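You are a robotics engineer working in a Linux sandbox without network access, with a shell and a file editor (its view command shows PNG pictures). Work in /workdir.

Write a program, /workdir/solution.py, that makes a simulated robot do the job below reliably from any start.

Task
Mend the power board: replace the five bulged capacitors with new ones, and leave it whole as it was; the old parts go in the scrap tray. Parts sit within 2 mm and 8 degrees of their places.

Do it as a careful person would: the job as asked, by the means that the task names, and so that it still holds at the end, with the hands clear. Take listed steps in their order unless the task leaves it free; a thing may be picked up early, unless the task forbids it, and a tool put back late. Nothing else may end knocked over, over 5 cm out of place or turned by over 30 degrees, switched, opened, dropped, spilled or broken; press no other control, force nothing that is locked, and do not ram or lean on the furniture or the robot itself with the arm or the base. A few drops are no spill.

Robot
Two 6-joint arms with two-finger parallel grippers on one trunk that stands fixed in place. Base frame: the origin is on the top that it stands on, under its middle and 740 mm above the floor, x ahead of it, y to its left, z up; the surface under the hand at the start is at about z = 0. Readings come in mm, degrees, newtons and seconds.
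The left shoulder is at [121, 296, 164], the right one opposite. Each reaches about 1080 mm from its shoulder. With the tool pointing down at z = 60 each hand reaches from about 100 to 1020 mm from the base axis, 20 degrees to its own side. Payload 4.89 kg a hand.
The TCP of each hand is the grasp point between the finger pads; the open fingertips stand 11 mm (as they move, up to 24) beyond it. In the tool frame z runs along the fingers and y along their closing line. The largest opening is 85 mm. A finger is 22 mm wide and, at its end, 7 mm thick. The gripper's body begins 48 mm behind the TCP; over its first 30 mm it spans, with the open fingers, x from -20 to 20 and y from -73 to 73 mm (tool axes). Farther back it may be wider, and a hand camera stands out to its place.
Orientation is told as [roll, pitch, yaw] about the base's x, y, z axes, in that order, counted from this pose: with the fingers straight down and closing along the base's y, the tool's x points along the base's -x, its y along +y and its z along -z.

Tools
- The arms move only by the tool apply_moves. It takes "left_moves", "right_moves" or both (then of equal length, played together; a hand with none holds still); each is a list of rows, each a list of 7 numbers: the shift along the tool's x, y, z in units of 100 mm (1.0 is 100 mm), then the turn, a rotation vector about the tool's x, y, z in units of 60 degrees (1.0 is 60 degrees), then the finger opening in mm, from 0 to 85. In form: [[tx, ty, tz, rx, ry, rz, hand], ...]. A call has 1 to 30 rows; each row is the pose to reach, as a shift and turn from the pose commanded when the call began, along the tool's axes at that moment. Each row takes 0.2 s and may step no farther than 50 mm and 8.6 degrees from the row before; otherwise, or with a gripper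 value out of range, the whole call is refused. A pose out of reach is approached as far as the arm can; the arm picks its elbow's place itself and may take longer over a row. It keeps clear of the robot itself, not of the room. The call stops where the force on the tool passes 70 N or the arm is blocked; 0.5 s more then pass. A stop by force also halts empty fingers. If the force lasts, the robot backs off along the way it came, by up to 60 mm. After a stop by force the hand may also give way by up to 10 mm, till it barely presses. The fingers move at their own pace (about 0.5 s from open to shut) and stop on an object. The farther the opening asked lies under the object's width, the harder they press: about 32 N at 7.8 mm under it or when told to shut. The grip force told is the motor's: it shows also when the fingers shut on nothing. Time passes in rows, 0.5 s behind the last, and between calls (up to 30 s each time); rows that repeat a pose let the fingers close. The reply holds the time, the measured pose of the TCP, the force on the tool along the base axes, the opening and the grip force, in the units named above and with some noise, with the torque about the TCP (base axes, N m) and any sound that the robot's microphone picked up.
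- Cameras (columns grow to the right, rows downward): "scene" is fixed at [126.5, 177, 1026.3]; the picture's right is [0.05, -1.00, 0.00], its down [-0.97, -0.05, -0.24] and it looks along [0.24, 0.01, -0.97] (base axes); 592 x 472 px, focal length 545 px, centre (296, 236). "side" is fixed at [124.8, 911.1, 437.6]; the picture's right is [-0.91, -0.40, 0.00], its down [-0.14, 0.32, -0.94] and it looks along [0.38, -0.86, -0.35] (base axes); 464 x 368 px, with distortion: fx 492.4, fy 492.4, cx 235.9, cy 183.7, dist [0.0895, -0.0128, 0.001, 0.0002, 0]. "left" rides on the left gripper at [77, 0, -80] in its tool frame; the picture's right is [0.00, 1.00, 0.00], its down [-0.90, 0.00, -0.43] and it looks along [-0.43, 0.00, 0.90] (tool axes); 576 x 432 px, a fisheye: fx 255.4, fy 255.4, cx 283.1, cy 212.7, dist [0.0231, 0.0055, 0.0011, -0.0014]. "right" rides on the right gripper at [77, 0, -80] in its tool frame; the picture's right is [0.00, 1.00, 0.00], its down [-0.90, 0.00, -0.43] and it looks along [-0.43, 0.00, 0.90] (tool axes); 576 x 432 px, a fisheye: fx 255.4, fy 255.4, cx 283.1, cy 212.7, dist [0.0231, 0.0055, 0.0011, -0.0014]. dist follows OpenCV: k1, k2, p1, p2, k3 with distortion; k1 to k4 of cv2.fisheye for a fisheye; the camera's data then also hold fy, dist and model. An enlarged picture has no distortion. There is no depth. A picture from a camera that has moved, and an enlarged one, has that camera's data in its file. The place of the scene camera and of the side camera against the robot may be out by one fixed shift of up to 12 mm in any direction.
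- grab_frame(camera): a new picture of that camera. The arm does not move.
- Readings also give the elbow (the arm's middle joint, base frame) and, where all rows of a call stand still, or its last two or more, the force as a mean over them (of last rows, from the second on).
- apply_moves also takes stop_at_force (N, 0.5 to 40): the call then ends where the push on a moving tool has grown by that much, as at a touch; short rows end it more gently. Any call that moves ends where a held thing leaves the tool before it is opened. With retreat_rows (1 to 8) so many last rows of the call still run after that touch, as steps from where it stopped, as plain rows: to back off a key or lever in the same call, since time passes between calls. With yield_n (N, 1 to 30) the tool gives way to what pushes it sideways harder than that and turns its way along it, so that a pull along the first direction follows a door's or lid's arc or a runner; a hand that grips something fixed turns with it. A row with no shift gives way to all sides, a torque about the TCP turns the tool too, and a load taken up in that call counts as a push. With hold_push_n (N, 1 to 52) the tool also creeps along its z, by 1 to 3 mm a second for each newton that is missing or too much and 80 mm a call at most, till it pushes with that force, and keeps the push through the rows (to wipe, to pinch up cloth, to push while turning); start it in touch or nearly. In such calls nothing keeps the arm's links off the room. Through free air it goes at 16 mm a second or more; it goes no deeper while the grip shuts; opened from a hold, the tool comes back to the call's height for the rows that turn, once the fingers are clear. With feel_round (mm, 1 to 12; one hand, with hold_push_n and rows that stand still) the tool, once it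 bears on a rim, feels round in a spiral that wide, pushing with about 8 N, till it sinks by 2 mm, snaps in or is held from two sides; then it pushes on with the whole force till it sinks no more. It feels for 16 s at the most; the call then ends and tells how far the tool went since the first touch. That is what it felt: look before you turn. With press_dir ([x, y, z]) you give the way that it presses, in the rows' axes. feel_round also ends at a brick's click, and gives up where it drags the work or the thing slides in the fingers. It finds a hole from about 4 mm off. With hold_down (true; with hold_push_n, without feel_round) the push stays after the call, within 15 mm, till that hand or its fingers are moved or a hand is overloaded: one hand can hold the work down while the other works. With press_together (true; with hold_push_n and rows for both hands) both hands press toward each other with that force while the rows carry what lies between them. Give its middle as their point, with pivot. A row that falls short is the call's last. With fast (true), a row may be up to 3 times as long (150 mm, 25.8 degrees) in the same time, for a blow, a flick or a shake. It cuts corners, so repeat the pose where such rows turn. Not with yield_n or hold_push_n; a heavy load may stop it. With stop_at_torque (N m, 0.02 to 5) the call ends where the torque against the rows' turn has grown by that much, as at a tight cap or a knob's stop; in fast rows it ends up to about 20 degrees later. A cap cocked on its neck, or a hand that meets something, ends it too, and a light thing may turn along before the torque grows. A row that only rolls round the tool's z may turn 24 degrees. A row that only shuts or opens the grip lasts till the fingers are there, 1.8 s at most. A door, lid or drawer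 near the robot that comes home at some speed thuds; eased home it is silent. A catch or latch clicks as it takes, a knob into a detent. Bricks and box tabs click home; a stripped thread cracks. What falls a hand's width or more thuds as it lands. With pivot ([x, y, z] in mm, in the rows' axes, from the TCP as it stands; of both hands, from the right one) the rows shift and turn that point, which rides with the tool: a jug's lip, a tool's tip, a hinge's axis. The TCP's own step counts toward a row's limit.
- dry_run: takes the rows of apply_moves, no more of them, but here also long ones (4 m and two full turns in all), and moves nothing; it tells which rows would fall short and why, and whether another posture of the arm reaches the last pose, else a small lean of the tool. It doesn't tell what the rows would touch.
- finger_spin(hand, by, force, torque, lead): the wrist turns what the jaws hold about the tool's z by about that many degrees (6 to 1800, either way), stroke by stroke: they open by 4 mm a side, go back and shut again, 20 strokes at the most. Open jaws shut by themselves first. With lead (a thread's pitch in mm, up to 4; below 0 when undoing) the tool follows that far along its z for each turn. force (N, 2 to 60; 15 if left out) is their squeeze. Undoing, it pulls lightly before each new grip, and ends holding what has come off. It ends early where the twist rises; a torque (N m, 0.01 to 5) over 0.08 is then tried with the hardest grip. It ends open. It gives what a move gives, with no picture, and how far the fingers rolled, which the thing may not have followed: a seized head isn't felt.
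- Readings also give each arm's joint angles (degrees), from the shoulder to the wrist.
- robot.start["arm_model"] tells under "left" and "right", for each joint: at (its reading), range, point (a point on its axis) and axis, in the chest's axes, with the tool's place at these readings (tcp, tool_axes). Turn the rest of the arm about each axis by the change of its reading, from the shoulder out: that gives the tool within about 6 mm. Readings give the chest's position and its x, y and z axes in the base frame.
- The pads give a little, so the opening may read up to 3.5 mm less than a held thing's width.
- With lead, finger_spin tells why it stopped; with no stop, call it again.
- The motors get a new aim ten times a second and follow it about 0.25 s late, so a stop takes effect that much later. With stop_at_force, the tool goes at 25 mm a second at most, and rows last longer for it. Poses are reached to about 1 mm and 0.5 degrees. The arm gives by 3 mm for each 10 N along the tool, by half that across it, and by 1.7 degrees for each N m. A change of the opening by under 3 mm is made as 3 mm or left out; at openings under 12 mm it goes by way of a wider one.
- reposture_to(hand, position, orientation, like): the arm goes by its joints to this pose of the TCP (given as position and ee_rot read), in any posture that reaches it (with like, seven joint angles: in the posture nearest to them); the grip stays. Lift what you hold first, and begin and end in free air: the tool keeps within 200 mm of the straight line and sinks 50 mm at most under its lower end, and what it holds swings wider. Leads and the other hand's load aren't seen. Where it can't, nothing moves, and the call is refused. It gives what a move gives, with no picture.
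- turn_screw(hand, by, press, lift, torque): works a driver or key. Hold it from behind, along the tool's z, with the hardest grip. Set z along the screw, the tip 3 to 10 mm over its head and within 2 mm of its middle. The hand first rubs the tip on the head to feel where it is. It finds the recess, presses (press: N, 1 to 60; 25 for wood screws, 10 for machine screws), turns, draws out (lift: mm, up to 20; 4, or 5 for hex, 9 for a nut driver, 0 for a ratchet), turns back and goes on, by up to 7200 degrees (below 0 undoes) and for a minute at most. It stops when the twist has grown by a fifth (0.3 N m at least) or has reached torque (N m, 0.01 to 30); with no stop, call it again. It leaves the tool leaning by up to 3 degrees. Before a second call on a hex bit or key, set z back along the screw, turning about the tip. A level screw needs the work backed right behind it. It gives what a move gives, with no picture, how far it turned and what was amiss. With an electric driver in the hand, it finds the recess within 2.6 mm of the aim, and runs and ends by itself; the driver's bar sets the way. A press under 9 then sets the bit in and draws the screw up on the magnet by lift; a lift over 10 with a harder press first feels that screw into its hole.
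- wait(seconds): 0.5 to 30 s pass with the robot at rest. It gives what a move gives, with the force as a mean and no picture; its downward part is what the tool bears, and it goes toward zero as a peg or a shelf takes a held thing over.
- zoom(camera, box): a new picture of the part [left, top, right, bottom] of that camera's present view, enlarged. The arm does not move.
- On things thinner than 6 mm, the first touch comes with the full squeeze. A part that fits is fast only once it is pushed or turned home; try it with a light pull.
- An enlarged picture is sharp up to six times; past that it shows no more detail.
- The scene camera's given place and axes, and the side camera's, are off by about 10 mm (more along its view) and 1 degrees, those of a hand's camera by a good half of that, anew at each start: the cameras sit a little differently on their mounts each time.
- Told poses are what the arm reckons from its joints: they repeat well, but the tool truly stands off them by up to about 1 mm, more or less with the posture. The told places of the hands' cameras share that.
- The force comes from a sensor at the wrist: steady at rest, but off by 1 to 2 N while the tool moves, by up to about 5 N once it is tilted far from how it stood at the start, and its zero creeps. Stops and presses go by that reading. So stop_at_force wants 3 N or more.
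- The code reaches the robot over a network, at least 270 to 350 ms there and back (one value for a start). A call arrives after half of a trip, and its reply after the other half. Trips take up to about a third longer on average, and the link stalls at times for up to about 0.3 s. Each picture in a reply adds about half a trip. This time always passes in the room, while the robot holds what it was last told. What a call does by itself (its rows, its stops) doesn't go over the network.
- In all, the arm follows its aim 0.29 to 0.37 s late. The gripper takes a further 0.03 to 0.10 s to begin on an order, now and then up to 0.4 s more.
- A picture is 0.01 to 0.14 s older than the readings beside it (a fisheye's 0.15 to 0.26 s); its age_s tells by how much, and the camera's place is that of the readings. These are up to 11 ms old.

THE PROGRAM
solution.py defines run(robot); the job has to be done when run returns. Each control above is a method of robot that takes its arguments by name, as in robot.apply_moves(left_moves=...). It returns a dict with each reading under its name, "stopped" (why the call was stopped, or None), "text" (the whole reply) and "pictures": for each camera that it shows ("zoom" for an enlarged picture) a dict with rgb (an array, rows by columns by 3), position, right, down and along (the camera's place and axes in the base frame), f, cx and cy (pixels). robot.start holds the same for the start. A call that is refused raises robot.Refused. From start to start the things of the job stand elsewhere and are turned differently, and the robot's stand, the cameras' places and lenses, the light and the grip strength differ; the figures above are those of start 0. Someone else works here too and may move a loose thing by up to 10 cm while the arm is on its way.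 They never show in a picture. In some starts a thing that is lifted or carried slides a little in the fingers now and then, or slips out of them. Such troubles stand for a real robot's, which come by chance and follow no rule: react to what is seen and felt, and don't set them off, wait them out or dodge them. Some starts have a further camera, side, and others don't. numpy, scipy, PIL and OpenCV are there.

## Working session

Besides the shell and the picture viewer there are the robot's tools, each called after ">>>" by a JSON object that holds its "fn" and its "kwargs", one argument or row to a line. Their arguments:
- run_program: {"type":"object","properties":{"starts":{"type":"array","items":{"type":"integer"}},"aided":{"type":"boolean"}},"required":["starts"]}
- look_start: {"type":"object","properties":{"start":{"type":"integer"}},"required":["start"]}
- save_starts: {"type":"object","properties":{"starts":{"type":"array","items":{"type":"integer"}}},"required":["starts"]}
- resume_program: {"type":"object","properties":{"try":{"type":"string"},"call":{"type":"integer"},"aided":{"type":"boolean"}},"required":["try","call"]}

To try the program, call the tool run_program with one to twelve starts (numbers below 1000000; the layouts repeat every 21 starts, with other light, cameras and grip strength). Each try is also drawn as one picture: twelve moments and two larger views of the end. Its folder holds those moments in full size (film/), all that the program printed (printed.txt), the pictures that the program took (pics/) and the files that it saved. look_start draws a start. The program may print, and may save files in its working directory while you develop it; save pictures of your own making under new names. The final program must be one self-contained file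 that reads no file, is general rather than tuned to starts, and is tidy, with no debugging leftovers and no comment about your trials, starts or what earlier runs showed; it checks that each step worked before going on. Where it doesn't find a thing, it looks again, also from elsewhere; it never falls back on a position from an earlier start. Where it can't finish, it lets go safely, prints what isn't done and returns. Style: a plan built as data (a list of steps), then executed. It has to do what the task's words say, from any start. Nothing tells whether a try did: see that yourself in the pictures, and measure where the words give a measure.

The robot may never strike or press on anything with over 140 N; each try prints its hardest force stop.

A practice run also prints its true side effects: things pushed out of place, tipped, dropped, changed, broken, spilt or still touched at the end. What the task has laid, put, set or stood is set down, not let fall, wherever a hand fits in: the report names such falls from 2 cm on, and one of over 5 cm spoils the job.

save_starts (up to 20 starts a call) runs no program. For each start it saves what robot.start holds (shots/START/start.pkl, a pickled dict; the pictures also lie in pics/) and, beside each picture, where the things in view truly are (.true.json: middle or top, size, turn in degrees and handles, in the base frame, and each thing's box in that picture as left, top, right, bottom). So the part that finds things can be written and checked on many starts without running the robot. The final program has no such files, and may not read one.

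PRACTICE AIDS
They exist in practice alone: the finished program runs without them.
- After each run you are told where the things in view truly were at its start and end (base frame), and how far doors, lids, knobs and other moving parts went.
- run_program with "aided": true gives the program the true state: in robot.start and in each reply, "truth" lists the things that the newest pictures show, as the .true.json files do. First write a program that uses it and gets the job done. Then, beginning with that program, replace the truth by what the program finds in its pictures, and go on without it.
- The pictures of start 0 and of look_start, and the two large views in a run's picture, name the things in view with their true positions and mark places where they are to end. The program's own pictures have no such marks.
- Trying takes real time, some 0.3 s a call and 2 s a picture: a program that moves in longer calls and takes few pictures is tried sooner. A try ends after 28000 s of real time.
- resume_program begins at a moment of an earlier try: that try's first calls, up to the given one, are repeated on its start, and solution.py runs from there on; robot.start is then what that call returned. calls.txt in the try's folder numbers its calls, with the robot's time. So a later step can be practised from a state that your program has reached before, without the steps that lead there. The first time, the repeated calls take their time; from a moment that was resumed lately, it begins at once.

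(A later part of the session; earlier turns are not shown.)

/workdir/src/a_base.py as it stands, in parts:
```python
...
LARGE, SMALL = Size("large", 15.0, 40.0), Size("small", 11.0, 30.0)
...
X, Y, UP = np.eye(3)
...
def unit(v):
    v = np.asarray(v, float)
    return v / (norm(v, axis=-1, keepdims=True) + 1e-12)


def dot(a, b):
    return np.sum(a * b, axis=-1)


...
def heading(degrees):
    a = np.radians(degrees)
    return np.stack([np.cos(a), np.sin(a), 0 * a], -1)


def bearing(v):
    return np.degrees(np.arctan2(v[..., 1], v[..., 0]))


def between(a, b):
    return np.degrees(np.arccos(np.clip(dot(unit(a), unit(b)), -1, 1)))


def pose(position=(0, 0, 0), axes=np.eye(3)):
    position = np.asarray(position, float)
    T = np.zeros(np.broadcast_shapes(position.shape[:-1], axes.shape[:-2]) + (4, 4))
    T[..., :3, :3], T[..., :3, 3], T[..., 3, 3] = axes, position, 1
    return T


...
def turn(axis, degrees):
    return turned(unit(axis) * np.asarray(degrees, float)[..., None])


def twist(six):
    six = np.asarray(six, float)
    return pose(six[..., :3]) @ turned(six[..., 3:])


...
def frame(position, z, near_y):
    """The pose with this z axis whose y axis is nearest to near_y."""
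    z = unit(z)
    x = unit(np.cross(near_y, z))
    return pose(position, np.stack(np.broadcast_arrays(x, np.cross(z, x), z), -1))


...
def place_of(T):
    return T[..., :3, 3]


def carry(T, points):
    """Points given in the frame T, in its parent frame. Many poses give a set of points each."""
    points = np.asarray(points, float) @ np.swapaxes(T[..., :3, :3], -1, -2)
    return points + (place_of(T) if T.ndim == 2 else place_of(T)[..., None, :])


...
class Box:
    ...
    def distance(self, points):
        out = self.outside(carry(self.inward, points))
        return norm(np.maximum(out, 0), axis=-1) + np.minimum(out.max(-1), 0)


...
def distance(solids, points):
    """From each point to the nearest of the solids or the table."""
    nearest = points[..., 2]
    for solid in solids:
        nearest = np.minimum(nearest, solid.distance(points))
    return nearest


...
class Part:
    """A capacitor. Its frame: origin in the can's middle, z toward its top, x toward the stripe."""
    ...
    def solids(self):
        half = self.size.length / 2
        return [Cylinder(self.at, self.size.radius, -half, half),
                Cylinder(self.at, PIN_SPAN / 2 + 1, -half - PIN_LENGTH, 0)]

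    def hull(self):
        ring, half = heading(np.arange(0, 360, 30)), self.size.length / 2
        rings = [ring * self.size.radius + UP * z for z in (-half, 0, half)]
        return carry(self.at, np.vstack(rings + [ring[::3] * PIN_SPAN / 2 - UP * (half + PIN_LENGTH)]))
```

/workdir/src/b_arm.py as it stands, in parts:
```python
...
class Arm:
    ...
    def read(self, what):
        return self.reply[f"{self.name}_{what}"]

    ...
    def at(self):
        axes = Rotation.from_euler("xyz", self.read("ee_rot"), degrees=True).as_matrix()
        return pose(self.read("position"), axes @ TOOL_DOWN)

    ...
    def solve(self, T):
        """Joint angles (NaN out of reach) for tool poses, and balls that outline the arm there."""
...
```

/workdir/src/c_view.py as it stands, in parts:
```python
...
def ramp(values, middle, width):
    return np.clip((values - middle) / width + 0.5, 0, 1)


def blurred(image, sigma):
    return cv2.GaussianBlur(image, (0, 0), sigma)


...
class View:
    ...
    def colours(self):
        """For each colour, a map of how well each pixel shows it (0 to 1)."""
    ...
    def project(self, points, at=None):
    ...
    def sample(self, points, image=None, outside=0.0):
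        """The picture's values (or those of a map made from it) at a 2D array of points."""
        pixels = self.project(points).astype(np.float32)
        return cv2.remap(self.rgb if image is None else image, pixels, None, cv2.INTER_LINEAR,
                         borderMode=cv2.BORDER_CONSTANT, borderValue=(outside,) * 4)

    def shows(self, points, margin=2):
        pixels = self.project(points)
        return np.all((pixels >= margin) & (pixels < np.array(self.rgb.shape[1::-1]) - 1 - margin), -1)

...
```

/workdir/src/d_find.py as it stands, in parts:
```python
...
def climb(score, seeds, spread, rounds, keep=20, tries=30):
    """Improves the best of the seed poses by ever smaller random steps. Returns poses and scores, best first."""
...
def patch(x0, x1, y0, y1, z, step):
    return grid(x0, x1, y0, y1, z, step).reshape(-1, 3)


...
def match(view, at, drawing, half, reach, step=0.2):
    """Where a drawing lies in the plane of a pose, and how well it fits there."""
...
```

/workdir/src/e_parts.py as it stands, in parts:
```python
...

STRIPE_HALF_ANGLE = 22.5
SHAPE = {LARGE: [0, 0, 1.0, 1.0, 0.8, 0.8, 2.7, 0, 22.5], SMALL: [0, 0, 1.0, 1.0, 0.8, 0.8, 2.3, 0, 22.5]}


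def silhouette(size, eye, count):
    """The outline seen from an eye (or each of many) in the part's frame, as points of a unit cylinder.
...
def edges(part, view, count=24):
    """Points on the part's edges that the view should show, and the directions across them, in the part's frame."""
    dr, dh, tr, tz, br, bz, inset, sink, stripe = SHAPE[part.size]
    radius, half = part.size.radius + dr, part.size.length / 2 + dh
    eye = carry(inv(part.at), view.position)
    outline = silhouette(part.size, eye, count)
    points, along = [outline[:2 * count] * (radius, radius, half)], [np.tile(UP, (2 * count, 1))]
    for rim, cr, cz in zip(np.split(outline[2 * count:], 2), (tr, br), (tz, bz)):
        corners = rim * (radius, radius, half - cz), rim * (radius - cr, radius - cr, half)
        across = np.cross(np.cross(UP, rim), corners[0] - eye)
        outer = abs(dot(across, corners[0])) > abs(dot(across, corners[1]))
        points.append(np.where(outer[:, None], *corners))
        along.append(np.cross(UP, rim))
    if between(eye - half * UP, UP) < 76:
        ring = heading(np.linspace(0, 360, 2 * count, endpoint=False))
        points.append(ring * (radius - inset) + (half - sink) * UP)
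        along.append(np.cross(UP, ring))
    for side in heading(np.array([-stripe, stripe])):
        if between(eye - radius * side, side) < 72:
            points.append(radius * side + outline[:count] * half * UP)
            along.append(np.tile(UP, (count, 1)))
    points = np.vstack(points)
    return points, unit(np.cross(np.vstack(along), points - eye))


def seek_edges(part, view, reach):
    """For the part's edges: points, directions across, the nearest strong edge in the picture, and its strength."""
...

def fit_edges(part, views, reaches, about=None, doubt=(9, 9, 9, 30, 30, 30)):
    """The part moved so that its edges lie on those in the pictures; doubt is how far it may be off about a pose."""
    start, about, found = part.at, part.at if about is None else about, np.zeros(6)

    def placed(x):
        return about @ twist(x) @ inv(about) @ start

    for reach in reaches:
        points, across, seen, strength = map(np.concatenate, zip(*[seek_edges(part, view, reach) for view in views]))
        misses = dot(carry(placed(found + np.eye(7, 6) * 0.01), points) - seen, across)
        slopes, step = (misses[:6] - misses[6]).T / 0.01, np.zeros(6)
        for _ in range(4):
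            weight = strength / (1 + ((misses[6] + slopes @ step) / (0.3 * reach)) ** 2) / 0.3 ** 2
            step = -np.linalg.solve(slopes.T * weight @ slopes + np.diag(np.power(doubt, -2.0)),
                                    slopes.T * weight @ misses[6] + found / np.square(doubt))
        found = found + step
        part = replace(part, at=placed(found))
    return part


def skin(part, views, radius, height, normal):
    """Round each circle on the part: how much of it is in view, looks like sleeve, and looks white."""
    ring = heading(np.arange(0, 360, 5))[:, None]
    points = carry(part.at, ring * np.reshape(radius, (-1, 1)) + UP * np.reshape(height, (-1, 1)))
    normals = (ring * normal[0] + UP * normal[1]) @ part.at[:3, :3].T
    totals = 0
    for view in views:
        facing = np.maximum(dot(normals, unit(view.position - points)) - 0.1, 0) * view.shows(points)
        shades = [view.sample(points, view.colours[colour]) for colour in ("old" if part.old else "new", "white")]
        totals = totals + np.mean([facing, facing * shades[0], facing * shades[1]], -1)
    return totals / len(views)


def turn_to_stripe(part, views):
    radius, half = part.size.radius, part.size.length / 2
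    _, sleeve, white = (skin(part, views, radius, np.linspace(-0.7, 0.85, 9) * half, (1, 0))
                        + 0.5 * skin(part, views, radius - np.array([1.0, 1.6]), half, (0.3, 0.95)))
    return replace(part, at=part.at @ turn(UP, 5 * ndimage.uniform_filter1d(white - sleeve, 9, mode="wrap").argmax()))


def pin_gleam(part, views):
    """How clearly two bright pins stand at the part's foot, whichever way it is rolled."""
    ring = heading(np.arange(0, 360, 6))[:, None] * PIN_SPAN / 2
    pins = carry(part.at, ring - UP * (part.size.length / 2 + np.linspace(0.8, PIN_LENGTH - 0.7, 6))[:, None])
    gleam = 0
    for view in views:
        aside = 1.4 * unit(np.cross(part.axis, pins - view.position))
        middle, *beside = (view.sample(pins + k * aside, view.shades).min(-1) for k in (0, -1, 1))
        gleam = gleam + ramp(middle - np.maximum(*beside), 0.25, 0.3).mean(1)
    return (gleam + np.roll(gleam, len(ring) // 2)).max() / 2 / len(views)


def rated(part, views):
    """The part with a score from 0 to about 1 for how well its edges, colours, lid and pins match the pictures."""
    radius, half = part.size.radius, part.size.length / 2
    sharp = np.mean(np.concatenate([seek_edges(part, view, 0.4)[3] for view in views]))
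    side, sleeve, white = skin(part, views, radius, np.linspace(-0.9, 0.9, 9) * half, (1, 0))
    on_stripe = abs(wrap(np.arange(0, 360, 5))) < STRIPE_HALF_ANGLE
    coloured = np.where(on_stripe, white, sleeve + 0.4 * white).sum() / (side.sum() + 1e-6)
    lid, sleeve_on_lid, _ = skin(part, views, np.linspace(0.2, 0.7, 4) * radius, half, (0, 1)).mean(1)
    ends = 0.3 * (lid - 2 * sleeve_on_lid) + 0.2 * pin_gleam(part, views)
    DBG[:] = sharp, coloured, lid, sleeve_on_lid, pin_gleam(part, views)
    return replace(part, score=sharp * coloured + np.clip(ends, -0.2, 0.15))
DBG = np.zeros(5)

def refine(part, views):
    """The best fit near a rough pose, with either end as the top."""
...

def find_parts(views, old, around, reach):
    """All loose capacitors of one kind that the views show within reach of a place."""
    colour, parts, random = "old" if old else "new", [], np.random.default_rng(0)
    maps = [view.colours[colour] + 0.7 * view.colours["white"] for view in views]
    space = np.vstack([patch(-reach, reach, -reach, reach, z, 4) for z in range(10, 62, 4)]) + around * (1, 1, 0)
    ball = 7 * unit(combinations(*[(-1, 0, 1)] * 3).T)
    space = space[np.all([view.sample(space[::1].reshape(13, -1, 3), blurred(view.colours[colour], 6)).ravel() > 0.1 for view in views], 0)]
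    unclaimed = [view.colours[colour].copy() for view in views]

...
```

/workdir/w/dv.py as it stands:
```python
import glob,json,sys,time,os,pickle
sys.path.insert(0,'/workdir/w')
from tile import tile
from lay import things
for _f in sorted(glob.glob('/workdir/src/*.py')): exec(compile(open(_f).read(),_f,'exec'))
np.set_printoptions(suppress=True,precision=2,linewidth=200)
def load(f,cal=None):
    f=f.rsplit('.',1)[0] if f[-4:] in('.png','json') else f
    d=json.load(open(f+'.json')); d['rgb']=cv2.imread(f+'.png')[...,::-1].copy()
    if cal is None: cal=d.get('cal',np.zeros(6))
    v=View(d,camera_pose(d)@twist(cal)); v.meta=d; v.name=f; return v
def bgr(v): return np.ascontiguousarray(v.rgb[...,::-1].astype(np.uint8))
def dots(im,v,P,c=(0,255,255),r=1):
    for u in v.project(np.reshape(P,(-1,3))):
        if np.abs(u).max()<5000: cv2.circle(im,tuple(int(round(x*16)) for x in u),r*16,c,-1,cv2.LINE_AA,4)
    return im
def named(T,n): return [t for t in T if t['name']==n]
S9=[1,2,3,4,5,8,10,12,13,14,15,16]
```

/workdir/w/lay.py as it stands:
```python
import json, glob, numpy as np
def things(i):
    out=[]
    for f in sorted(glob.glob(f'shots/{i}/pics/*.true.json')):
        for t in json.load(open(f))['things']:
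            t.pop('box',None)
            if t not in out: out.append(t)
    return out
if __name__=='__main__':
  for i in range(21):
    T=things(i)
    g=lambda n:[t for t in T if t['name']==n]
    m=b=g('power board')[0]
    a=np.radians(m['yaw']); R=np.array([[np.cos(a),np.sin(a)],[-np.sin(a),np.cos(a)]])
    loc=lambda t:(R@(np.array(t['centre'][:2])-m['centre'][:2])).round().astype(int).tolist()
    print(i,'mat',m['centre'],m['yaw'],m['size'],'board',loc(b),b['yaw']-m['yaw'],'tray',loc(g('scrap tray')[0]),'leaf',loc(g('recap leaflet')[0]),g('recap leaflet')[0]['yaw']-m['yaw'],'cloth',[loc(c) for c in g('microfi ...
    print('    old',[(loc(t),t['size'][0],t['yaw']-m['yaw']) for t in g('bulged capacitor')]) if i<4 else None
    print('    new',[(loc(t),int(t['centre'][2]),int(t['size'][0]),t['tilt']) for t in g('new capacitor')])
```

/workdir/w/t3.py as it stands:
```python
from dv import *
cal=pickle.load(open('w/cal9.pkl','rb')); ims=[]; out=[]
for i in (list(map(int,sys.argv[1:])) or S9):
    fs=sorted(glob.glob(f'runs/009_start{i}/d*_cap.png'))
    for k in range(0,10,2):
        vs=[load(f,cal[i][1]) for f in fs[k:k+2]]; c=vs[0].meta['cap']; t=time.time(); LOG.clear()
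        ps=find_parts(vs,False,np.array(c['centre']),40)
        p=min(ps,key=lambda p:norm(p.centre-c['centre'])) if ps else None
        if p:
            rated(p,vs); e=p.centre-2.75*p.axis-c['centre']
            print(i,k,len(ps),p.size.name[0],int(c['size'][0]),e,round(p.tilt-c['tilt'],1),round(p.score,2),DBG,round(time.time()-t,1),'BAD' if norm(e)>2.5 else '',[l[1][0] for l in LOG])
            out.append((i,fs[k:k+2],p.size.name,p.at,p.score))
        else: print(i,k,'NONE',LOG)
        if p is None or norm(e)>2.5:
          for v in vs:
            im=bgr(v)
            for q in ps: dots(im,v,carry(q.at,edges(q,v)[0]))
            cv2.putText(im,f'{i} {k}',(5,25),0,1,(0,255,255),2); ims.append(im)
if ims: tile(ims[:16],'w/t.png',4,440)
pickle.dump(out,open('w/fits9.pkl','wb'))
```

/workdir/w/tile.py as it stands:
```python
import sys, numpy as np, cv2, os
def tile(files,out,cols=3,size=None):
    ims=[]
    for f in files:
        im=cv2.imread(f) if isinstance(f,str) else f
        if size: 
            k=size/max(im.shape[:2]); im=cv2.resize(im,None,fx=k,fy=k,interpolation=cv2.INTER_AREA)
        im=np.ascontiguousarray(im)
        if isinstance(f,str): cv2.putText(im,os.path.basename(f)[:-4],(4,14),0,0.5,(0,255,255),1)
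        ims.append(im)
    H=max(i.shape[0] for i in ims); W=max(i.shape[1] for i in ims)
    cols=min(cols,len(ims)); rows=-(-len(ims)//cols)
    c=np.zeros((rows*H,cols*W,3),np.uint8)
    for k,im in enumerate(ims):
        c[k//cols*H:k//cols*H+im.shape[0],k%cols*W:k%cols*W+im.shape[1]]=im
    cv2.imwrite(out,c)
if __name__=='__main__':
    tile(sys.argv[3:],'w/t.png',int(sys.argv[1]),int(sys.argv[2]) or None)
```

View /workdir/w/t.png

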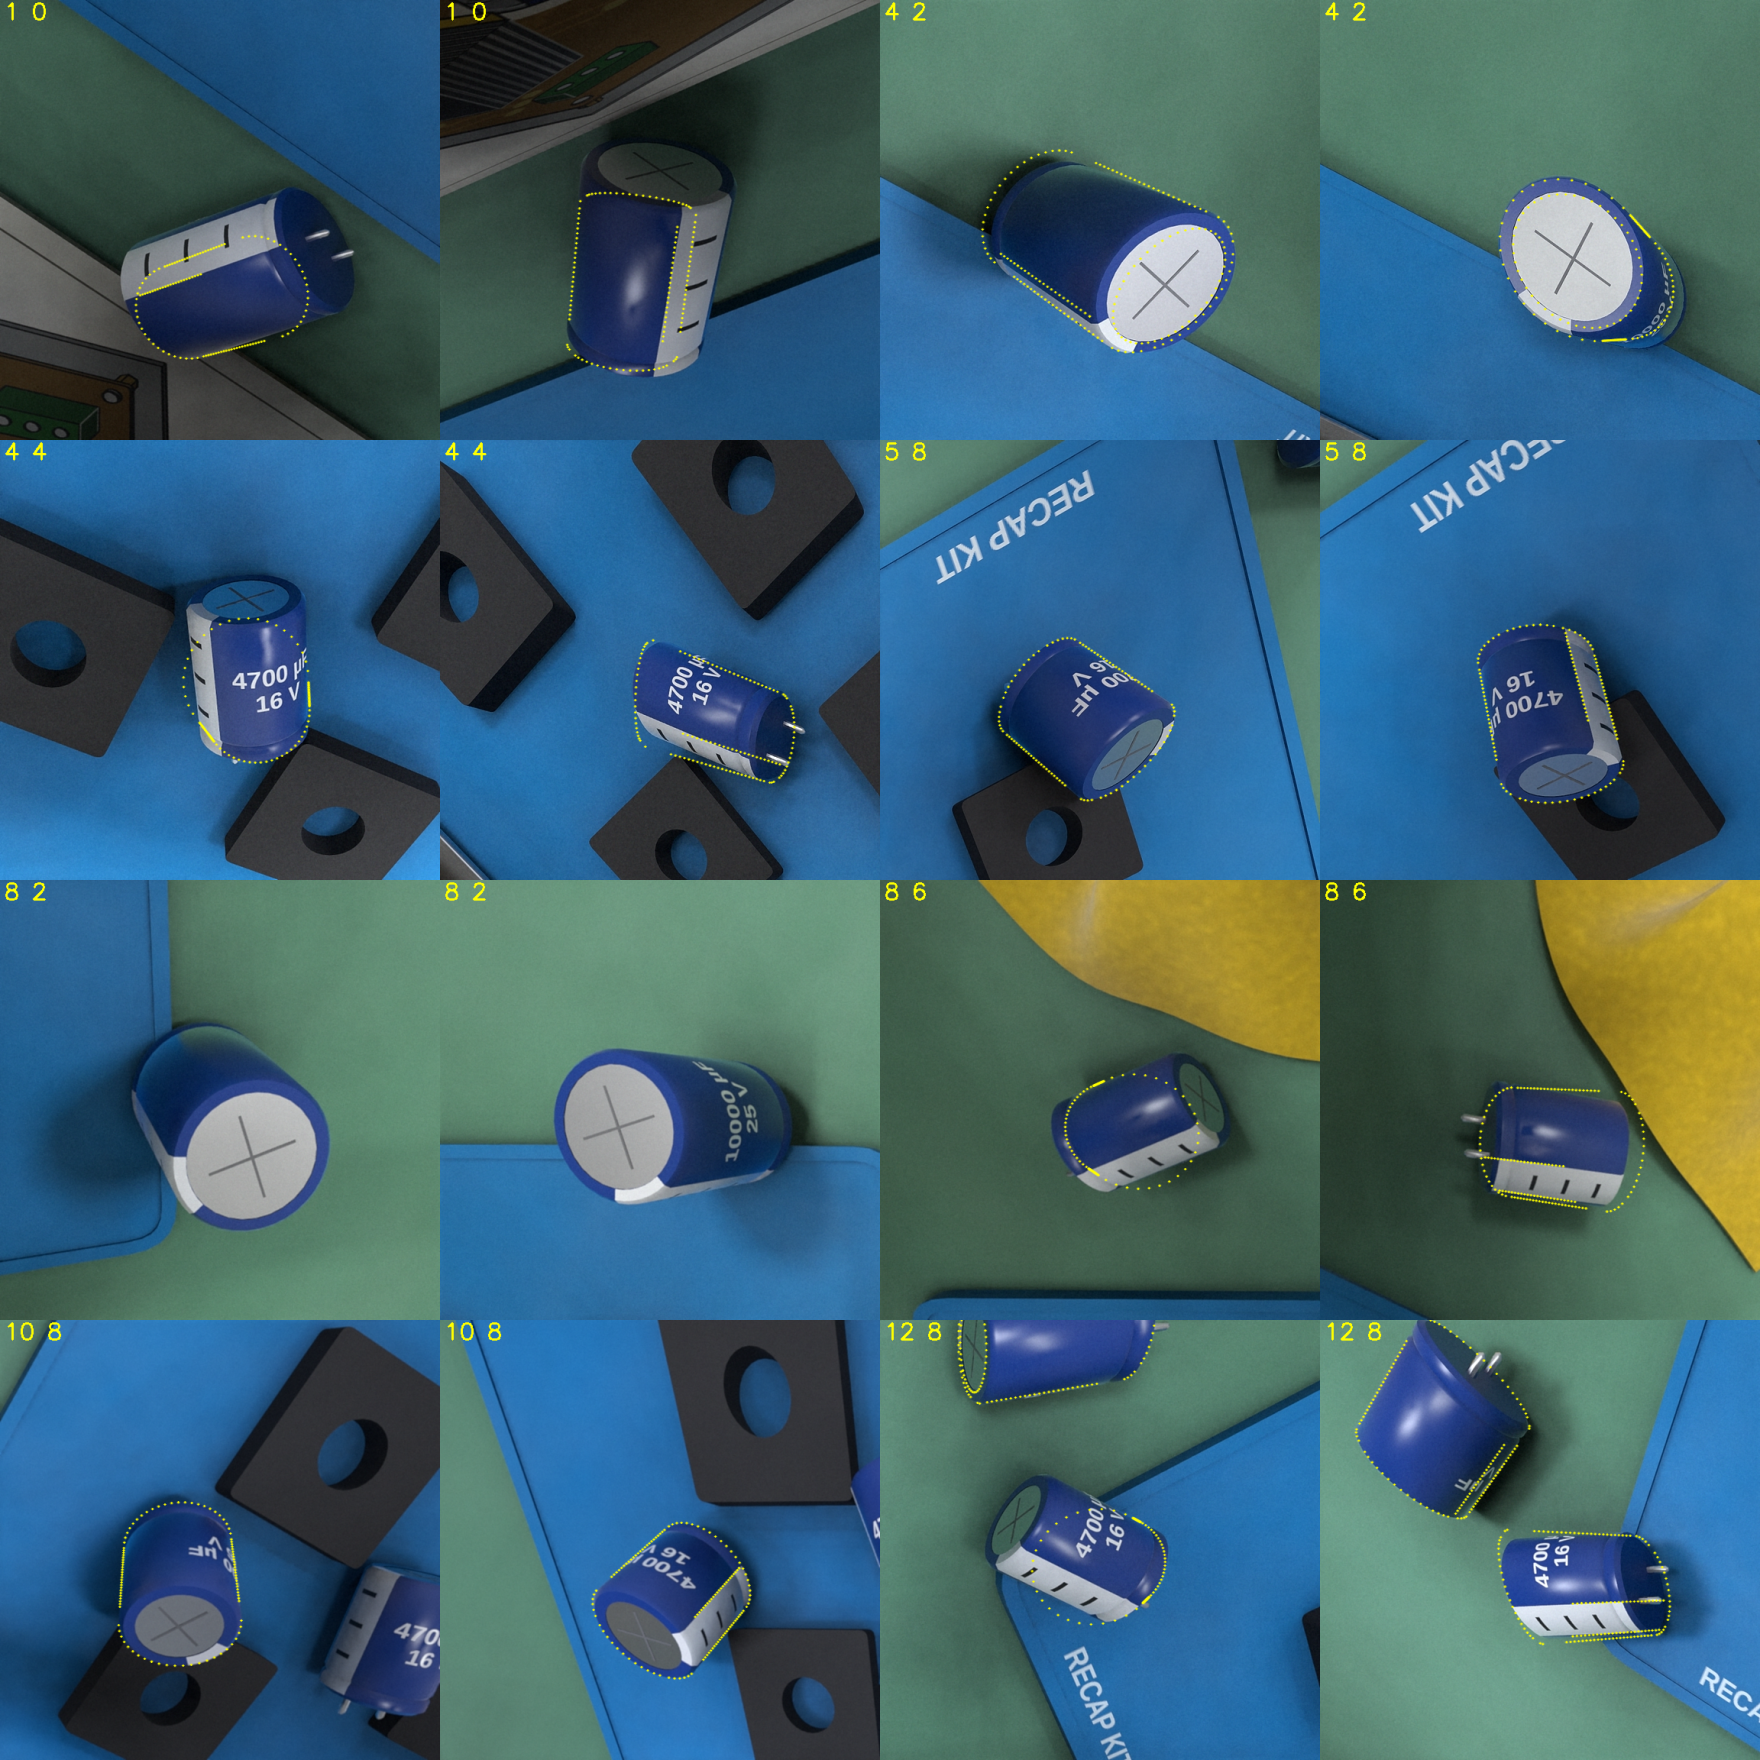

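```bash
cd /workdir && cat > w/t4.py <<'E'
from dv import *
cal=pickle.load(open('w/cal9.pkl','rb')); F=pickle.load(open('w/fits9.pkl','rb'))
for size in (LARGE,SMALL):
    D=[[Part(size,False,at),[load(f,cal[i][1]) for f in fs]] for i,fs,n,at,s in F if n==size.name and s>0.8 and between(at[:3,2],UP)<100]
    for it,reach in enumerate([1.2,1,.8,.6,.5,.5]):
        H=np.zeros((9,9)); g=np.zeros(9); rr=[]
        for d in D:
            d[0]=p=fit_edges(d[0],d[1],(reach,)*2); J=[];R=[];W=[]
            for vi,v in enumerate(d[1]):
                pts,ac,seen,st=seek_edges(p,v,reach); r=dot(carry(p.at,pts)-seen,ac); cols=[]
                for k in range(6): cols.append((dot(carry(p.at@twist(np.eye(6)[k]*.01),pts)-seen,ac)-r)/.01)
                for k in range(3): cols.append(ac[:,k]*(vi-.5))
                for k in range(9):
                    SHAPE[size][k]+=.001; q=edges(p,v)[0]; SHAPE[size][k]-=.001
                    c=(dot(carry(p.at,q)-seen,ac)-r)/.001 if len(q)==len(r) else 0*r
                    cols.append(np.clip(c,-2,2))
                J.append(np.array(cols).T);R.append(r);W.append(st/(1+(r/(.3*reach))**2))
            J,R,W=map(np.concatenate,(J,R,W)); A=J.T*W@J+np.diag([1e-4]*6+[.3]*3+[0]*9); b=J.T*W@R; rr.append(np.median(abs(R)))
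            K=A[9:,:9]@inv(A[:9,:9]); H+=A[9:,9:]-K@A[:9,9:]; g+=b[9:]-K@b[:9]
        SHAPE[size]=list(np.array(SHAPE[size])-np.linalg.solve(H+np.eye(9)*.1,g)); print(size.name,len(D),np.array(SHAPE[size]),np.mean(rr).round(3))
    print(np.sqrt(np.diag(inv(H)))*.3)
E
python3 w/t4.py
```

```text
large 17 [-0.06 -0.05  0.41  0.66  1.31  1.21  2.89 -0.19 24.66] 0.182
large 17 [-0.08  0.05  0.57  0.94  1.43  1.3   2.94  0.   24.78] 0.124
large 17 [-0.07  0.09  0.67  1.13  1.41  1.29  2.97  0.11 24.76] 0.108
large 17 [-0.06  0.09  0.71  1.18  1.38  1.27  2.98  0.15 24.73] 0.099
large 17 [-0.06  0.08  0.73  1.19  1.36  1.25  2.98  0.16 24.72] 0.094
large 17 [-0.05  0.08  0.73  1.18  1.35  1.24  2.99  0.17 24.71] 0.091
[0.02 0.06 0.08 0.11 0.15 0.11 0.02 0.06 0.13]
small 25 [-0.02 -0.09  0.68  0.84  0.98  1.01  2.5  -0.06 24.46] 0.112
small 25 [-0.01 -0.1   0.63  0.87  1.04  1.06  2.68 -0.02 24.56] 0.095
small 25 [-0.01 -0.09  0.64  0.98  1.06  1.08  2.93  0.02 24.59] 0.088
small 25 [-0.   -0.08  0.68  1.05  1.03  1.07  2.99  0.08 24.6 ] 0.078
small 25 [ 0.   -0.07  0.7   1.1   1.04  1.07  3.01  0.11 24.59] 0.072
small 25 [ 0.   -0.06  0.71  1.13  1.04  1.07  3.01  0.12 24.59] 0.072
[0.01 0.02 0.06 0.11 0.08 0.07 0.04 0.07 0.13]
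```

```bash
cd /workdir && python3 - <<'E'
s=open('src/e_parts.py').read()
s=s.replace('''STRIPE_HALF_ANGLE = 22.5
SHAPE = {LARGE: [0, 0, 1.0, 1.0, 0.8, 0.8, 2.7, 0, 22.5], SMALL: [0, 0, 1.0, 1.0, 0.8, 0.8, 2.3, 0, 22.5]}
''','''STRIPE_HALF_ANGLE, LID_INSET, CHAMFERS = 24.7, 3.0, ((0.7, 1.15), (1.15, 1.15))
''')
s=s.replace('''    dr, dh, tr, tz, br, bz, inset, sink, stripe = SHAPE[part.size]
    radius, half = part.size.radius + dr, part.size.length / 2 + dh
''','''    radius, half = part.size.radius, part.size.length / 2
''')
s=s.replace('''    for rim, cr, cz in zip(np.split(outline[2 * count:], 2), (tr, br), (tz, bz)):
        corners = rim * (radius, radius, half - cz), rim * (radius - cr, radius - cr, half)''','''    for rim, (inward, down) in zip(np.split(outline[2 * count:], 2), CHAMFERS):
        corners = rim * (radius, radius, half - down), rim * (radius - inward, radius - inward, half)''')
s=s.replace("(radius - inset) + (half - sink) * UP","(radius - LID_INSET) + (half - 0.15) * UP").replace("np.array([-stripe, stripe])","np.array([-STRIPE_HALF_ANGLE, STRIPE_HALF_ANGLE])")
a=s.index("    lid, sleeve_on_lid"); b=s.index("DBG = np.zeros")
s=s[:a]+'''    lid, sleeve_on_lid, _ = skin(part, views, np.linspace(0.2, 0.65, 4) * radius, half, (0, 1)).mean(1)
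    foot, sleeve_on_foot, _ = skin(part, views, np.linspace(0.2, 0.65, 4) * radius, -half, (0, -1)).mean(1)
    wrong_end = min(1, 3 * sleeve_on_lid) + min(1, 2 * (foot - sleeve_on_foot))
    DBG[:] = sharp, coloured, sleeve_on_lid, foot - sleeve_on_foot, pin_gleam(part, views)
    return replace(part, score=sharp * np.sqrt(coloured) - 0.25 * wrong_end + 0.2 * min(pin_gleam(part, views), 0.5))
'''+s[b:]
a=s.index("def find_parts")
s=s[:a]+'''def rough_score(poses, size, views, sleeves):
    """A quick, forgiving measure of how well a part at each pose explains the pictures."""
    total, extent = 0, np.array([size.radius, size.radius, size.length / 2])
    for view, sleeve in zip(views, sleeves):
        eye = carry(inv(poses), [view.position])[:, 0]
        outline = silhouette(size, eye, 5)
        without_lid = silhouette(size, np.minimum(eye, (np.inf, np.inf, 0)), 5)
        flank = heading(bearing(eye)[:, None] + np.tile((-50, -25, 0, 25, 50), 4)) + UP * np.repeat(
            (-0.85, -0.3, 0.3, 0.85), 5)[:, None]
        inside = carry(poses, np.concatenate([without_lid * (extent - (1.5, 1.5, 3)), flank * extent], 1))
        within, beyond = carry(poses, outline * (extent - 1.5)), carry(poses, outline * (extent + 1.2))
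        contrast = norm(view.sample(within, view.shades) - view.sample(beyond, view.shades), axis=-1)
        total = (total + (view.sample(inside, sleeve) + 0.7 * view.sample(inside, view.colours["white"])).mean(1)
                 + (0.8 * ramp(contrast, 0.25, 0.4) - view.sample(beyond, sleeve)).mean(1))
    return total


def distinct(poses, count):
    chosen = []
    for at in poses:
        if all(norm(place_of(at - other)) > 4 or abs(at[:3, 2] @ other[:3, 2]) < 0.96 for other in chosen):
            chosen.append(at)
    return chosen[:count]


def find_parts(views, old, around, reach):
    """All loose capacitors of one kind that the views show within reach of a place."""
    parts, random = [], np.random.default_rng(0)
    sleeves = [view.colours["old" if old else "new"].copy() for view in views]
    space = np.array([patch(-reach, reach, -reach, reach, z, 3) for z in range(10, 62, 3)]) + around * (1, 1, 0)
    open_space = np.ones(space.shape[:2], bool)
    for _ in range(8):
        filled = open_space * np.min([view.sample(space, blurred(sleeve, 5 * view.scale(around)))
                                      for view, sleeve in zip(views, sleeves)], 0)
        if filled.max() < 0.25:
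            break
        near = norm(space - space.reshape(-1, 3)[filled.argmax()], axis=-1) < 16
        centres = random.choice(space[near & (filled > 0.4 * filled.max())], 1500)
        leanings = np.resize([(1, 1, 1), (1, 1, 0), (1, 1, 1), (1, 1, 0), (1, 1, 20)], centres.shape)
        seeds = frame(centres, random.normal(size=centres.shape) * leanings, (0.3, 0.5, 0.8))
        fits = []
        for size in (LARGE, SMALL):
            poses, _ = climb(lambda T: rough_score(T, size, views, sleeves), seeds, (2, 2, 2, 10, 10, 0), 9, 16, 20)
            fits += [refine(Part(size, old, at), views) for at in distinct(poses, 3)]
        best = max(fits, key=lambda fit: fit.score)
        LOG.append((filled.max(), sorted([(round(float(f.score), 2), f.size.name[0]) for f in fits])[::-1]))
        if best.score > 0.6 and distance([solid for part in parts for solid in part.solids()], best.centre) > 7:
            parts.append(best)
            for view, sleeve in zip(views, sleeves):
                view.blot(sleeve, best.hull())
        else:
            open_space &= ~near
    return parts
LOG = []
'''
open('src/e_parts.py','w').write(s)
s=open('src/c_view.py').read()
s+='''
    def scale(self, point):
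        """About how many pixels a millimetre spans at the point."""
        return norm(self.project(point + np.eye(3)) - self.project(point)) / np.sqrt(2)

    def blot(self, image, points):
        """Clears what lies behind these points from a map."""
        cv2.fillConvexPoly(image, cv2.convexHull(self.project(points).round().astype(np.int32)), 0)
'''
open('src/c_view.py','w').write(s)
s=open('w/t3.py').read()
s=s.replace("            print(i,k,len(ps)","            bad=norm(e)>3.3 or abs(p.tilt-c['tilt'])>4 or p.score<.8; tt=time.time()-t; sc.append((p.score,abs(p.tilt-c['tilt']),tt))\n            if bad or len(ps)>1: print(i,k,len(ps)").replace("norm(e)>2.5","bad").replace("ims=[];","ims=[]; sc=[];")+"print(np.percentile(sc,[0,10,50,90,100],axis=0).T)\n"
open('w/t3.py','w').write(s)
E
python3 w/t3.py
```

```text
2 0 1 l 29 [-1.03 -0.23  0.18] 1.2 0.73 [0.67 0.9  0.   0.01 0.5 ] 0.5 BAD [(0.73, 'l')]
2 8 2 s 22 [-0.41  0.73 -0.51] 0.2 1.03 [0.98 0.89 0.   0.   0.96] 0.9  [(1.03, 's'), (0.9, 's')]
4 0 1 s 29 [-0.33  4.33 18.79] 51.1 0.66 [0.67 0.95 0.   0.02 0.07] 1.3 BAD [(0.66, 's'), (0.27, 'l'), (0.38, 'l')]
4 2 1 l 29 [-1.23 -1.64 -0.21] 0.5 0.73 [0.98 0.55 0.   0.   0.  ] 0.5 BAD [(0.73, 'l')]
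4 4 1 s 22 [-1.29  0.12 -0.67] 1.0 0.8 [0.76 0.9  0.   0.04 0.5 ] 0.5 BAD [(0.8, 's')]
5 0 1 l 29 [-0.29  0.22 -1.21] 0.6 0.75 [0.75 0.92 0.   0.04 0.25] 0.5 BAD [(0.75, 'l')]
8 2 NONE [(np.float32(0.5922487), [(0.45, 'l'), (0.26, 's'), (0.25, 's'), (0.2, 's'), (0.19, 'l'), (0.15, 'l')]), (np.float32(0.42838115), [(0.44, 'l'), (0.28, 's'), (0.27, 's'), (0.27, 's'), (0.2, 'l'), (0.15, 'l')]), (np.float32(0.42497733), [(0.32, 's'), (0.25, 's'), (0.24, 's'), (0.18, 'l'), (0.17, 'l'), (0.16, 'l')]), (np.float32(0.26606894), [(0.26, 'l'), (0.22, 's'), (0.19, 's'), (0.16, 'l'), (0.11, 's'), (0.11, 'l')])]
12 2 1 l 29 [-2.65  2.43  0.15] 5.3 0.67 [0.74 0.78 0.   0.   0.07] 0.6 BAD [(0.67, 'l')]
12 8 2 s 22 [-1.54 -0.23 -0.98] 0.7 1.0 [0.96 0.9  0.   0.03 0.58] 1.0  [(0.76, 's'), (1.0, 's')]
14 2 2 l 29 [ 0.15 -0.33  0.82] 0.9 1.0 [0.95 0.94 0.   0.06 0.51] 0.9  [(1.0, 'l'), (0.99, 's')]
14 4 1 s 22 [-2.29  0.84  1.86] 5.6 0.69 [0.69 0.88 0.   0.11 0.63] 0.5 BAD [(0.69, 's')]
14 6 2 s 22 [-2.08  0.2  -0.04] 0.4 1.01 [0.98 0.95 0.   0.09 0.69] 0.9  [(0.82, 'l'), (1.01, 's')]
16 2 1 l 29 [-2.39  0.12 -1.07] 0.4 0.75 [0.75 0.92 0.   0.06 0.25] 0.9 BAD [(0.52, 'l'), (0.75, 'l')]
16 4 3 s 22 [-2.   -0.28 -0.86] -2.9 0.88 [0.87 0.9  0.01 0.08 0.49] 1.4  [(0.64, 's'), (0.88, 's'), (0.98, 's')]
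16 6 3 s 22 [-1.93  0.28 -0.71] 0.9 0.89 [0.95 0.93 0.16 0.01 0.5 ] 1.4  [(0.75, 's'), (0.97, 's'), (0.89, 's')]
[[ 0.66  0.75  0.98  1.02  1.05]
 [ 0.02  0.06  0.47  1.19 51.13]
 [ 0.44  0.45  0.51  1.29  2.27]]
```

View /workdir/w/t.png

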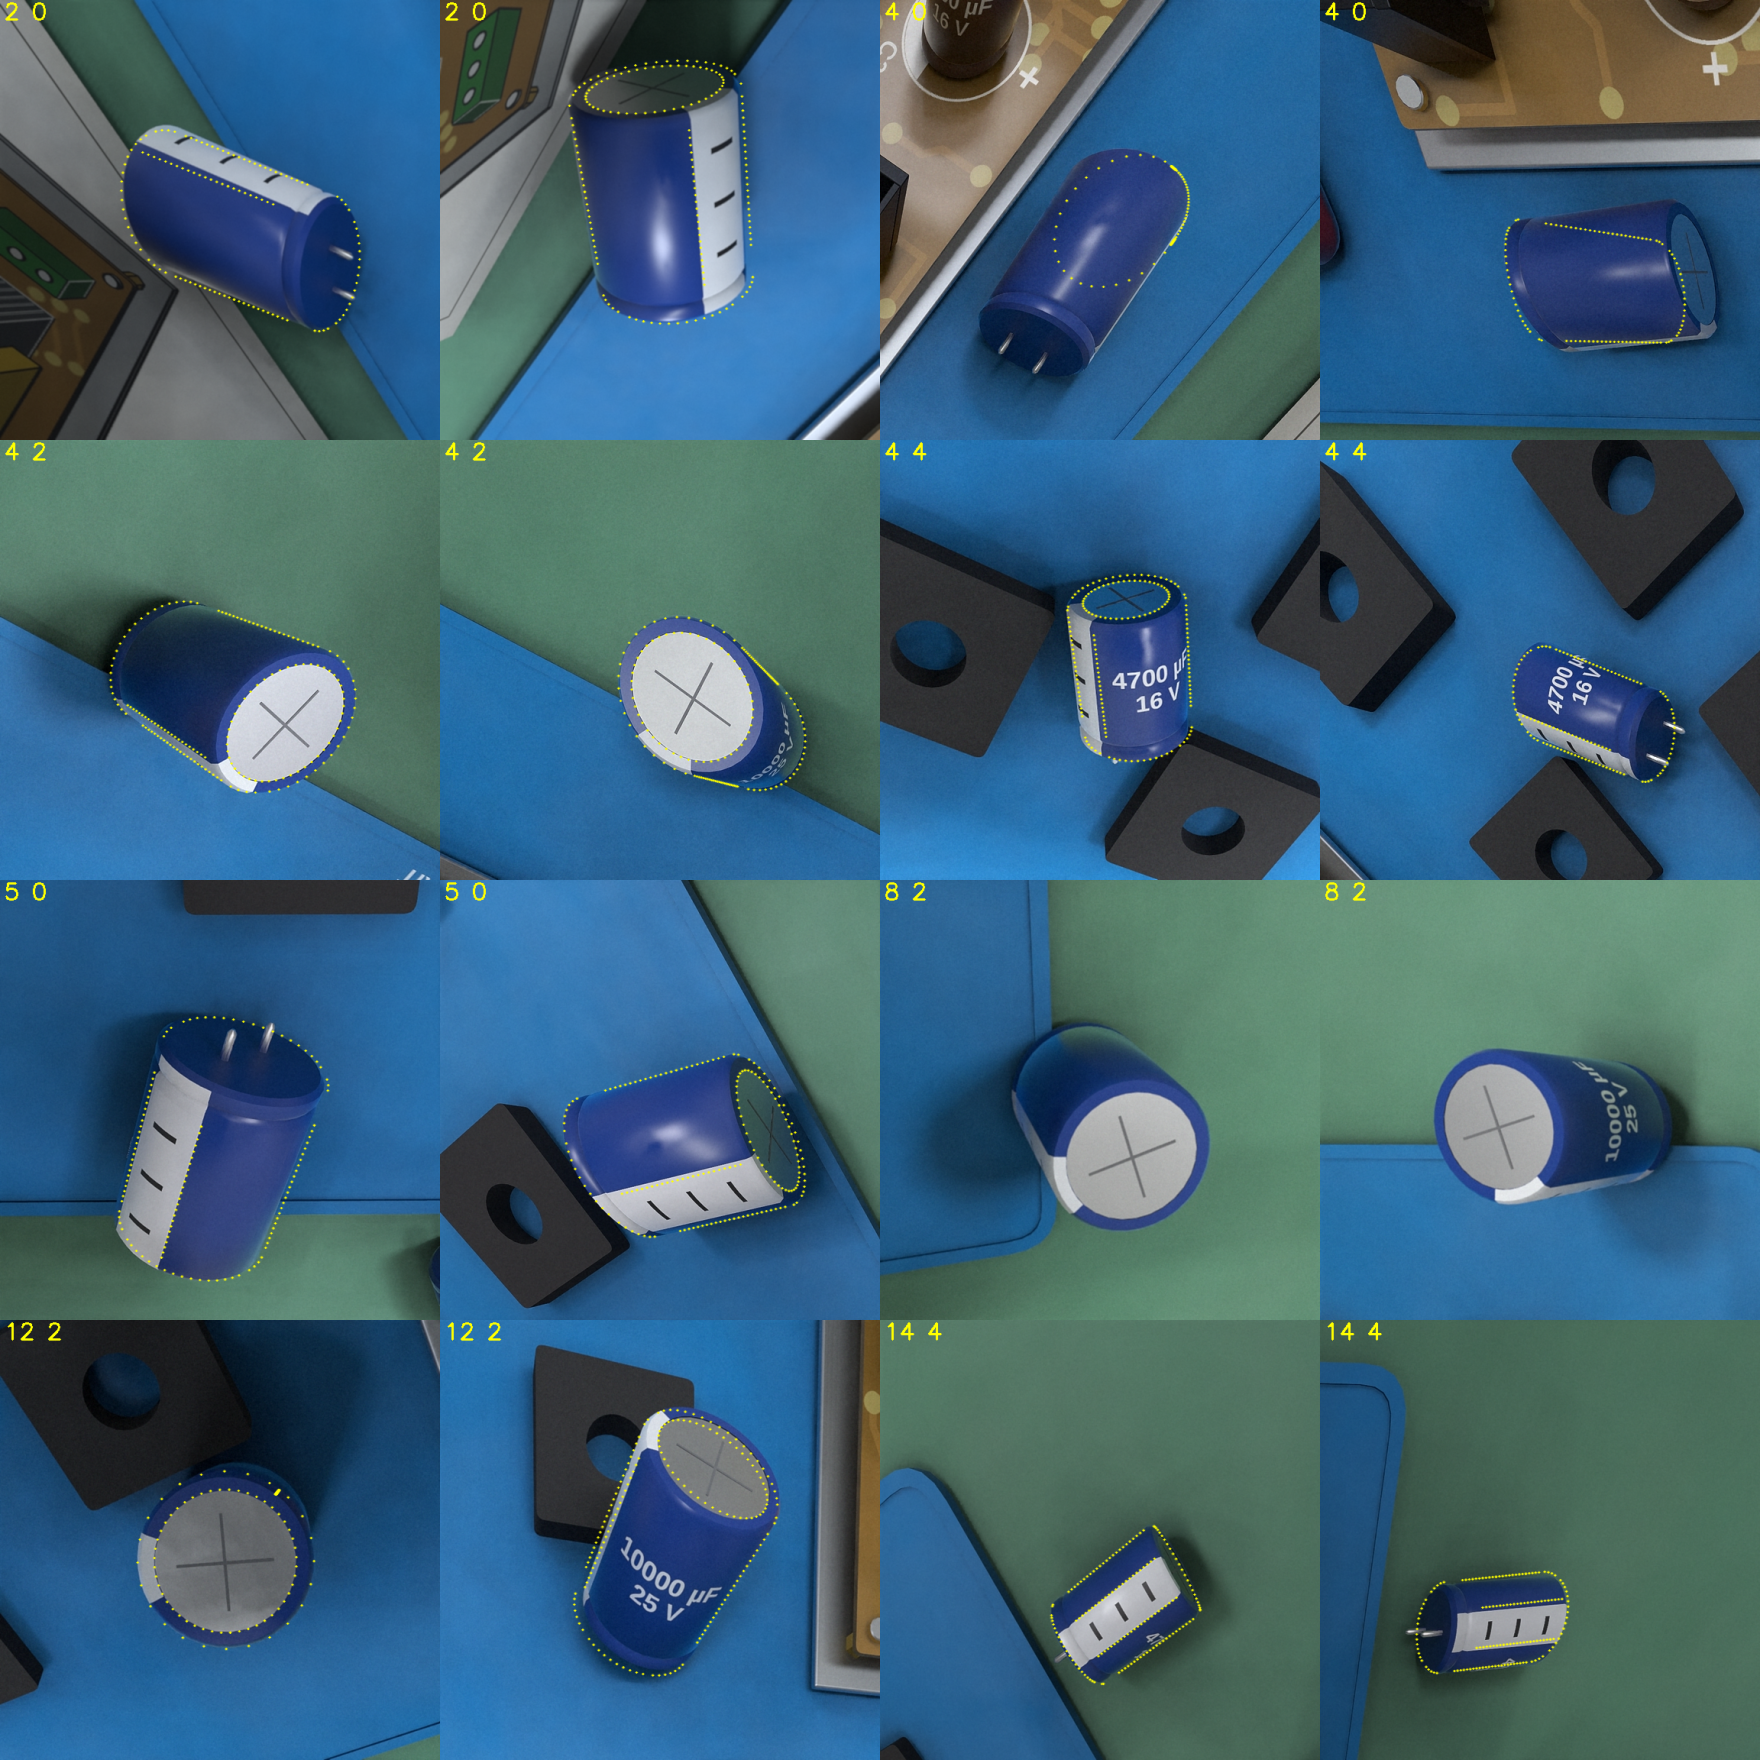

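```bash
cd /workdir && python3 - <<'E'
s=open('src/e_parts.py').read()
a=s.index("def fit_edges"); b=s.index("def skin")
s=s[:a]+'''def fit_edges(part, views, reaches, about=None, doubt=(9, 9, 9, 30, 30, 30)):
    """The part moved till its edges lie on those in the pictures, scored by the share of them that do.

    The doubt tells how far it may be off along and about the axes of a pose. Each of several views may also
    be off a little by itself, as the arm is."""
    about = part.at if about is None else about
    firmness = np.power([*doubt] + [0.4 if len(views) > 1 else 0.001] * 3 * len(views), -2.0)
    found = np.zeros(len(firmness))

    def placed(x):
        return about @ twist(x) @ inv(about) @ part.at

    def measure(k, reach):
        poses = pose(found[6:].reshape(-1, 3)[k]) @ placed(found[:6] + 0.01 * np.eye(7, 6))
        points, across, seen, strength = seek_edges(replace(part, at=poses[6]), views[k], reach)
        misses = dot(carry(poses, points) - seen, across)
        return misses[6], np.hstack([(misses[:6] - misses[6]).T / 0.01, np.kron(np.eye(len(views))[k], across)]), strength

    for reach in reaches:
        misses, slopes, strength = map(np.concatenate, zip(*[measure(k, reach) for k in range(len(views))]))
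        step = 0 * found
        for _ in range(4):
            pull = slopes.T * strength / (1 + ((misses + slopes @ step) / (0.3 * reach)) ** 2) / 0.5 ** 2
            step = -np.linalg.solve(pull @ slopes + np.diag(firmness), pull @ misses + firmness * found)
        found = found + step
    return replace(part, at=placed(found[:6]), score=np.mean([measure(k, 0.4)[2].mean() for k in range(len(views))]))


'''+s[b:]
s=s.replace("unit(view.position - points)) - 0.1, 0) * view.shows(points)","unit(view.position - points)) - 0.1, 0) * view.shows(points)")
a=s.index("def turn_to_stripe"); b=s.index("def pin_gleam")
s=s[:a]+'''def sleeve_skin(part, views):
    radius, half = part.size.radius, part.size.length / 2
    return (skin(part, views, radius, np.linspace(-0.7, 0.85, 9) * half, (1, 0))
            + 0.5 * skin(part, views, radius - np.array([1.2, 2.0]), half, (0, 1)))


def turn_to_stripe(part, views):
    _, sleeve, white = sleeve_skin(part, views)
    return replace(part, at=part.at @ turn(UP, 5 * ndimage.uniform_filter1d(white - sleeve, 9, mode="wrap").argmax()))


'''+s[b:]
a=s.index('    """The part with a score'); b=s.index("    on_stripe")
s=s[:a]+'''    """The fitted part, its score (0 to about 1) now also telling how well its colours, lid and pins match."""
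    radius, half, sharp = part.size.radius, part.size.length / 2, part.score
    side, sleeve, white = sleeve_skin(part, views)
'''+s[b:]
a=s.index("    space = np.array([patch"); b=s.index("        best = max(fits")
s=s[:a]+'''    space = np.array([patch(-reach, reach, -reach, reach, z, 3) for z in range(10, 46, 3)]) + around * (1, 1, 0)
    untried = 1 - space[..., 2] / 200

    def common(maps):
        return untried * np.min([view.sample(space, blurred(shade, 5 * view.scale(around)))
                                 for view, shade in zip(views, maps)], 0)

    for _ in range(8):
        filled = common(sleeves)
        if filled.max() < 0.22:
            break
        off = norm((space - space.reshape(-1, 3)[filled.argmax()])[..., :2], axis=-1)
        solid = (off < 24) * common([sleeve + view.colours["white"] for view, sleeve in zip(views, sleeves)]) ** 4
        centres = random.choice(space.reshape(-1, 3), 1800, p=solid.ravel() / solid.sum())
        leanings = np.resize([(1, 1, 1), (1, 1, 0), (1, 1, 1), (1, 1, 0), (1, 1, 20)], centres.shape)
        seeds = frame(centres, random.normal(size=centres.shape) * leanings, (0.3, 0.5, 0.8))
        fits = []
        for size in (LARGE, SMALL):
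            poses, _ = climb(lambda T: rough_score(T, size, views, sleeves), seeds, (2, 2, 2, 10, 10, 0), 9, 16, 20)
            fits += [refine(Part(size, old, at), views) for at in distinct(poses, 3)]
'''+s[b:]
s=s.replace("open_space &= ~near","untried = untried * (off > 14)")
open('src/e_parts.py','w').write(s)
E
python3 w/t3.py
```

```text
2 8 2 s 22 [-0.42  0.73 -0.66] 0.1 1.02 [1.02 0.88 0.   0.   0.93] 1.2  [(1.02, 's'), (0.82, 's')]
4 2 1 l 29 [-1.66 -3.1   0.61] 7.0 0.72 [0.72 0.8  0.   0.   0.01] 0.7 BAD [(0.72, 'l')]
12 8 2 s 22 [-1.53 -0.23 -1.39] 0.8 0.9 [0.9  0.7  0.   0.03 0.57] 1.2  [(0.73, 's'), (0.9, 's')]
14 2 2 l 29 [ 0.19 -0.31  0.39] 0.4 0.91 [0.91 0.75 0.   0.06 0.53] 1.1  [(0.91, 'l'), (0.88, 's')]
14 4 1 s 22 [-2.26  0.5   1.18] 4.6 0.97 [0.97 0.91 0.   0.12 0.58] 0.6 BAD [(0.97, 's')]
14 6 2 s 22 [-2.09  0.27 -0.11] 0.3 0.91 [0.91 0.76 0.   0.09 0.67] 1.1  [(0.8, 'l'), (0.91, 's')]
16 4 3 s 22 [-1.99 -0.28 -0.97] 0.6 0.9 [0.9  0.82 0.   0.1  0.57] 1.7  [(0.9, 's'), (0.65, 's'), (0.99, 's')]
16 6 3 s 22 [-1.92  0.31 -0.91] 0.9 0.92 [0.92 0.96 0.16 0.01 0.5 ] 1.7  [(0.64, 's'), (0.93, 's'), (0.92, 's')]
[[0.72 0.86 0.96 1.02 1.05]
 [0.01 0.07 0.39 1.02 6.95]
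 [0.5  0.58 0.62 1.18 2.34]]
```

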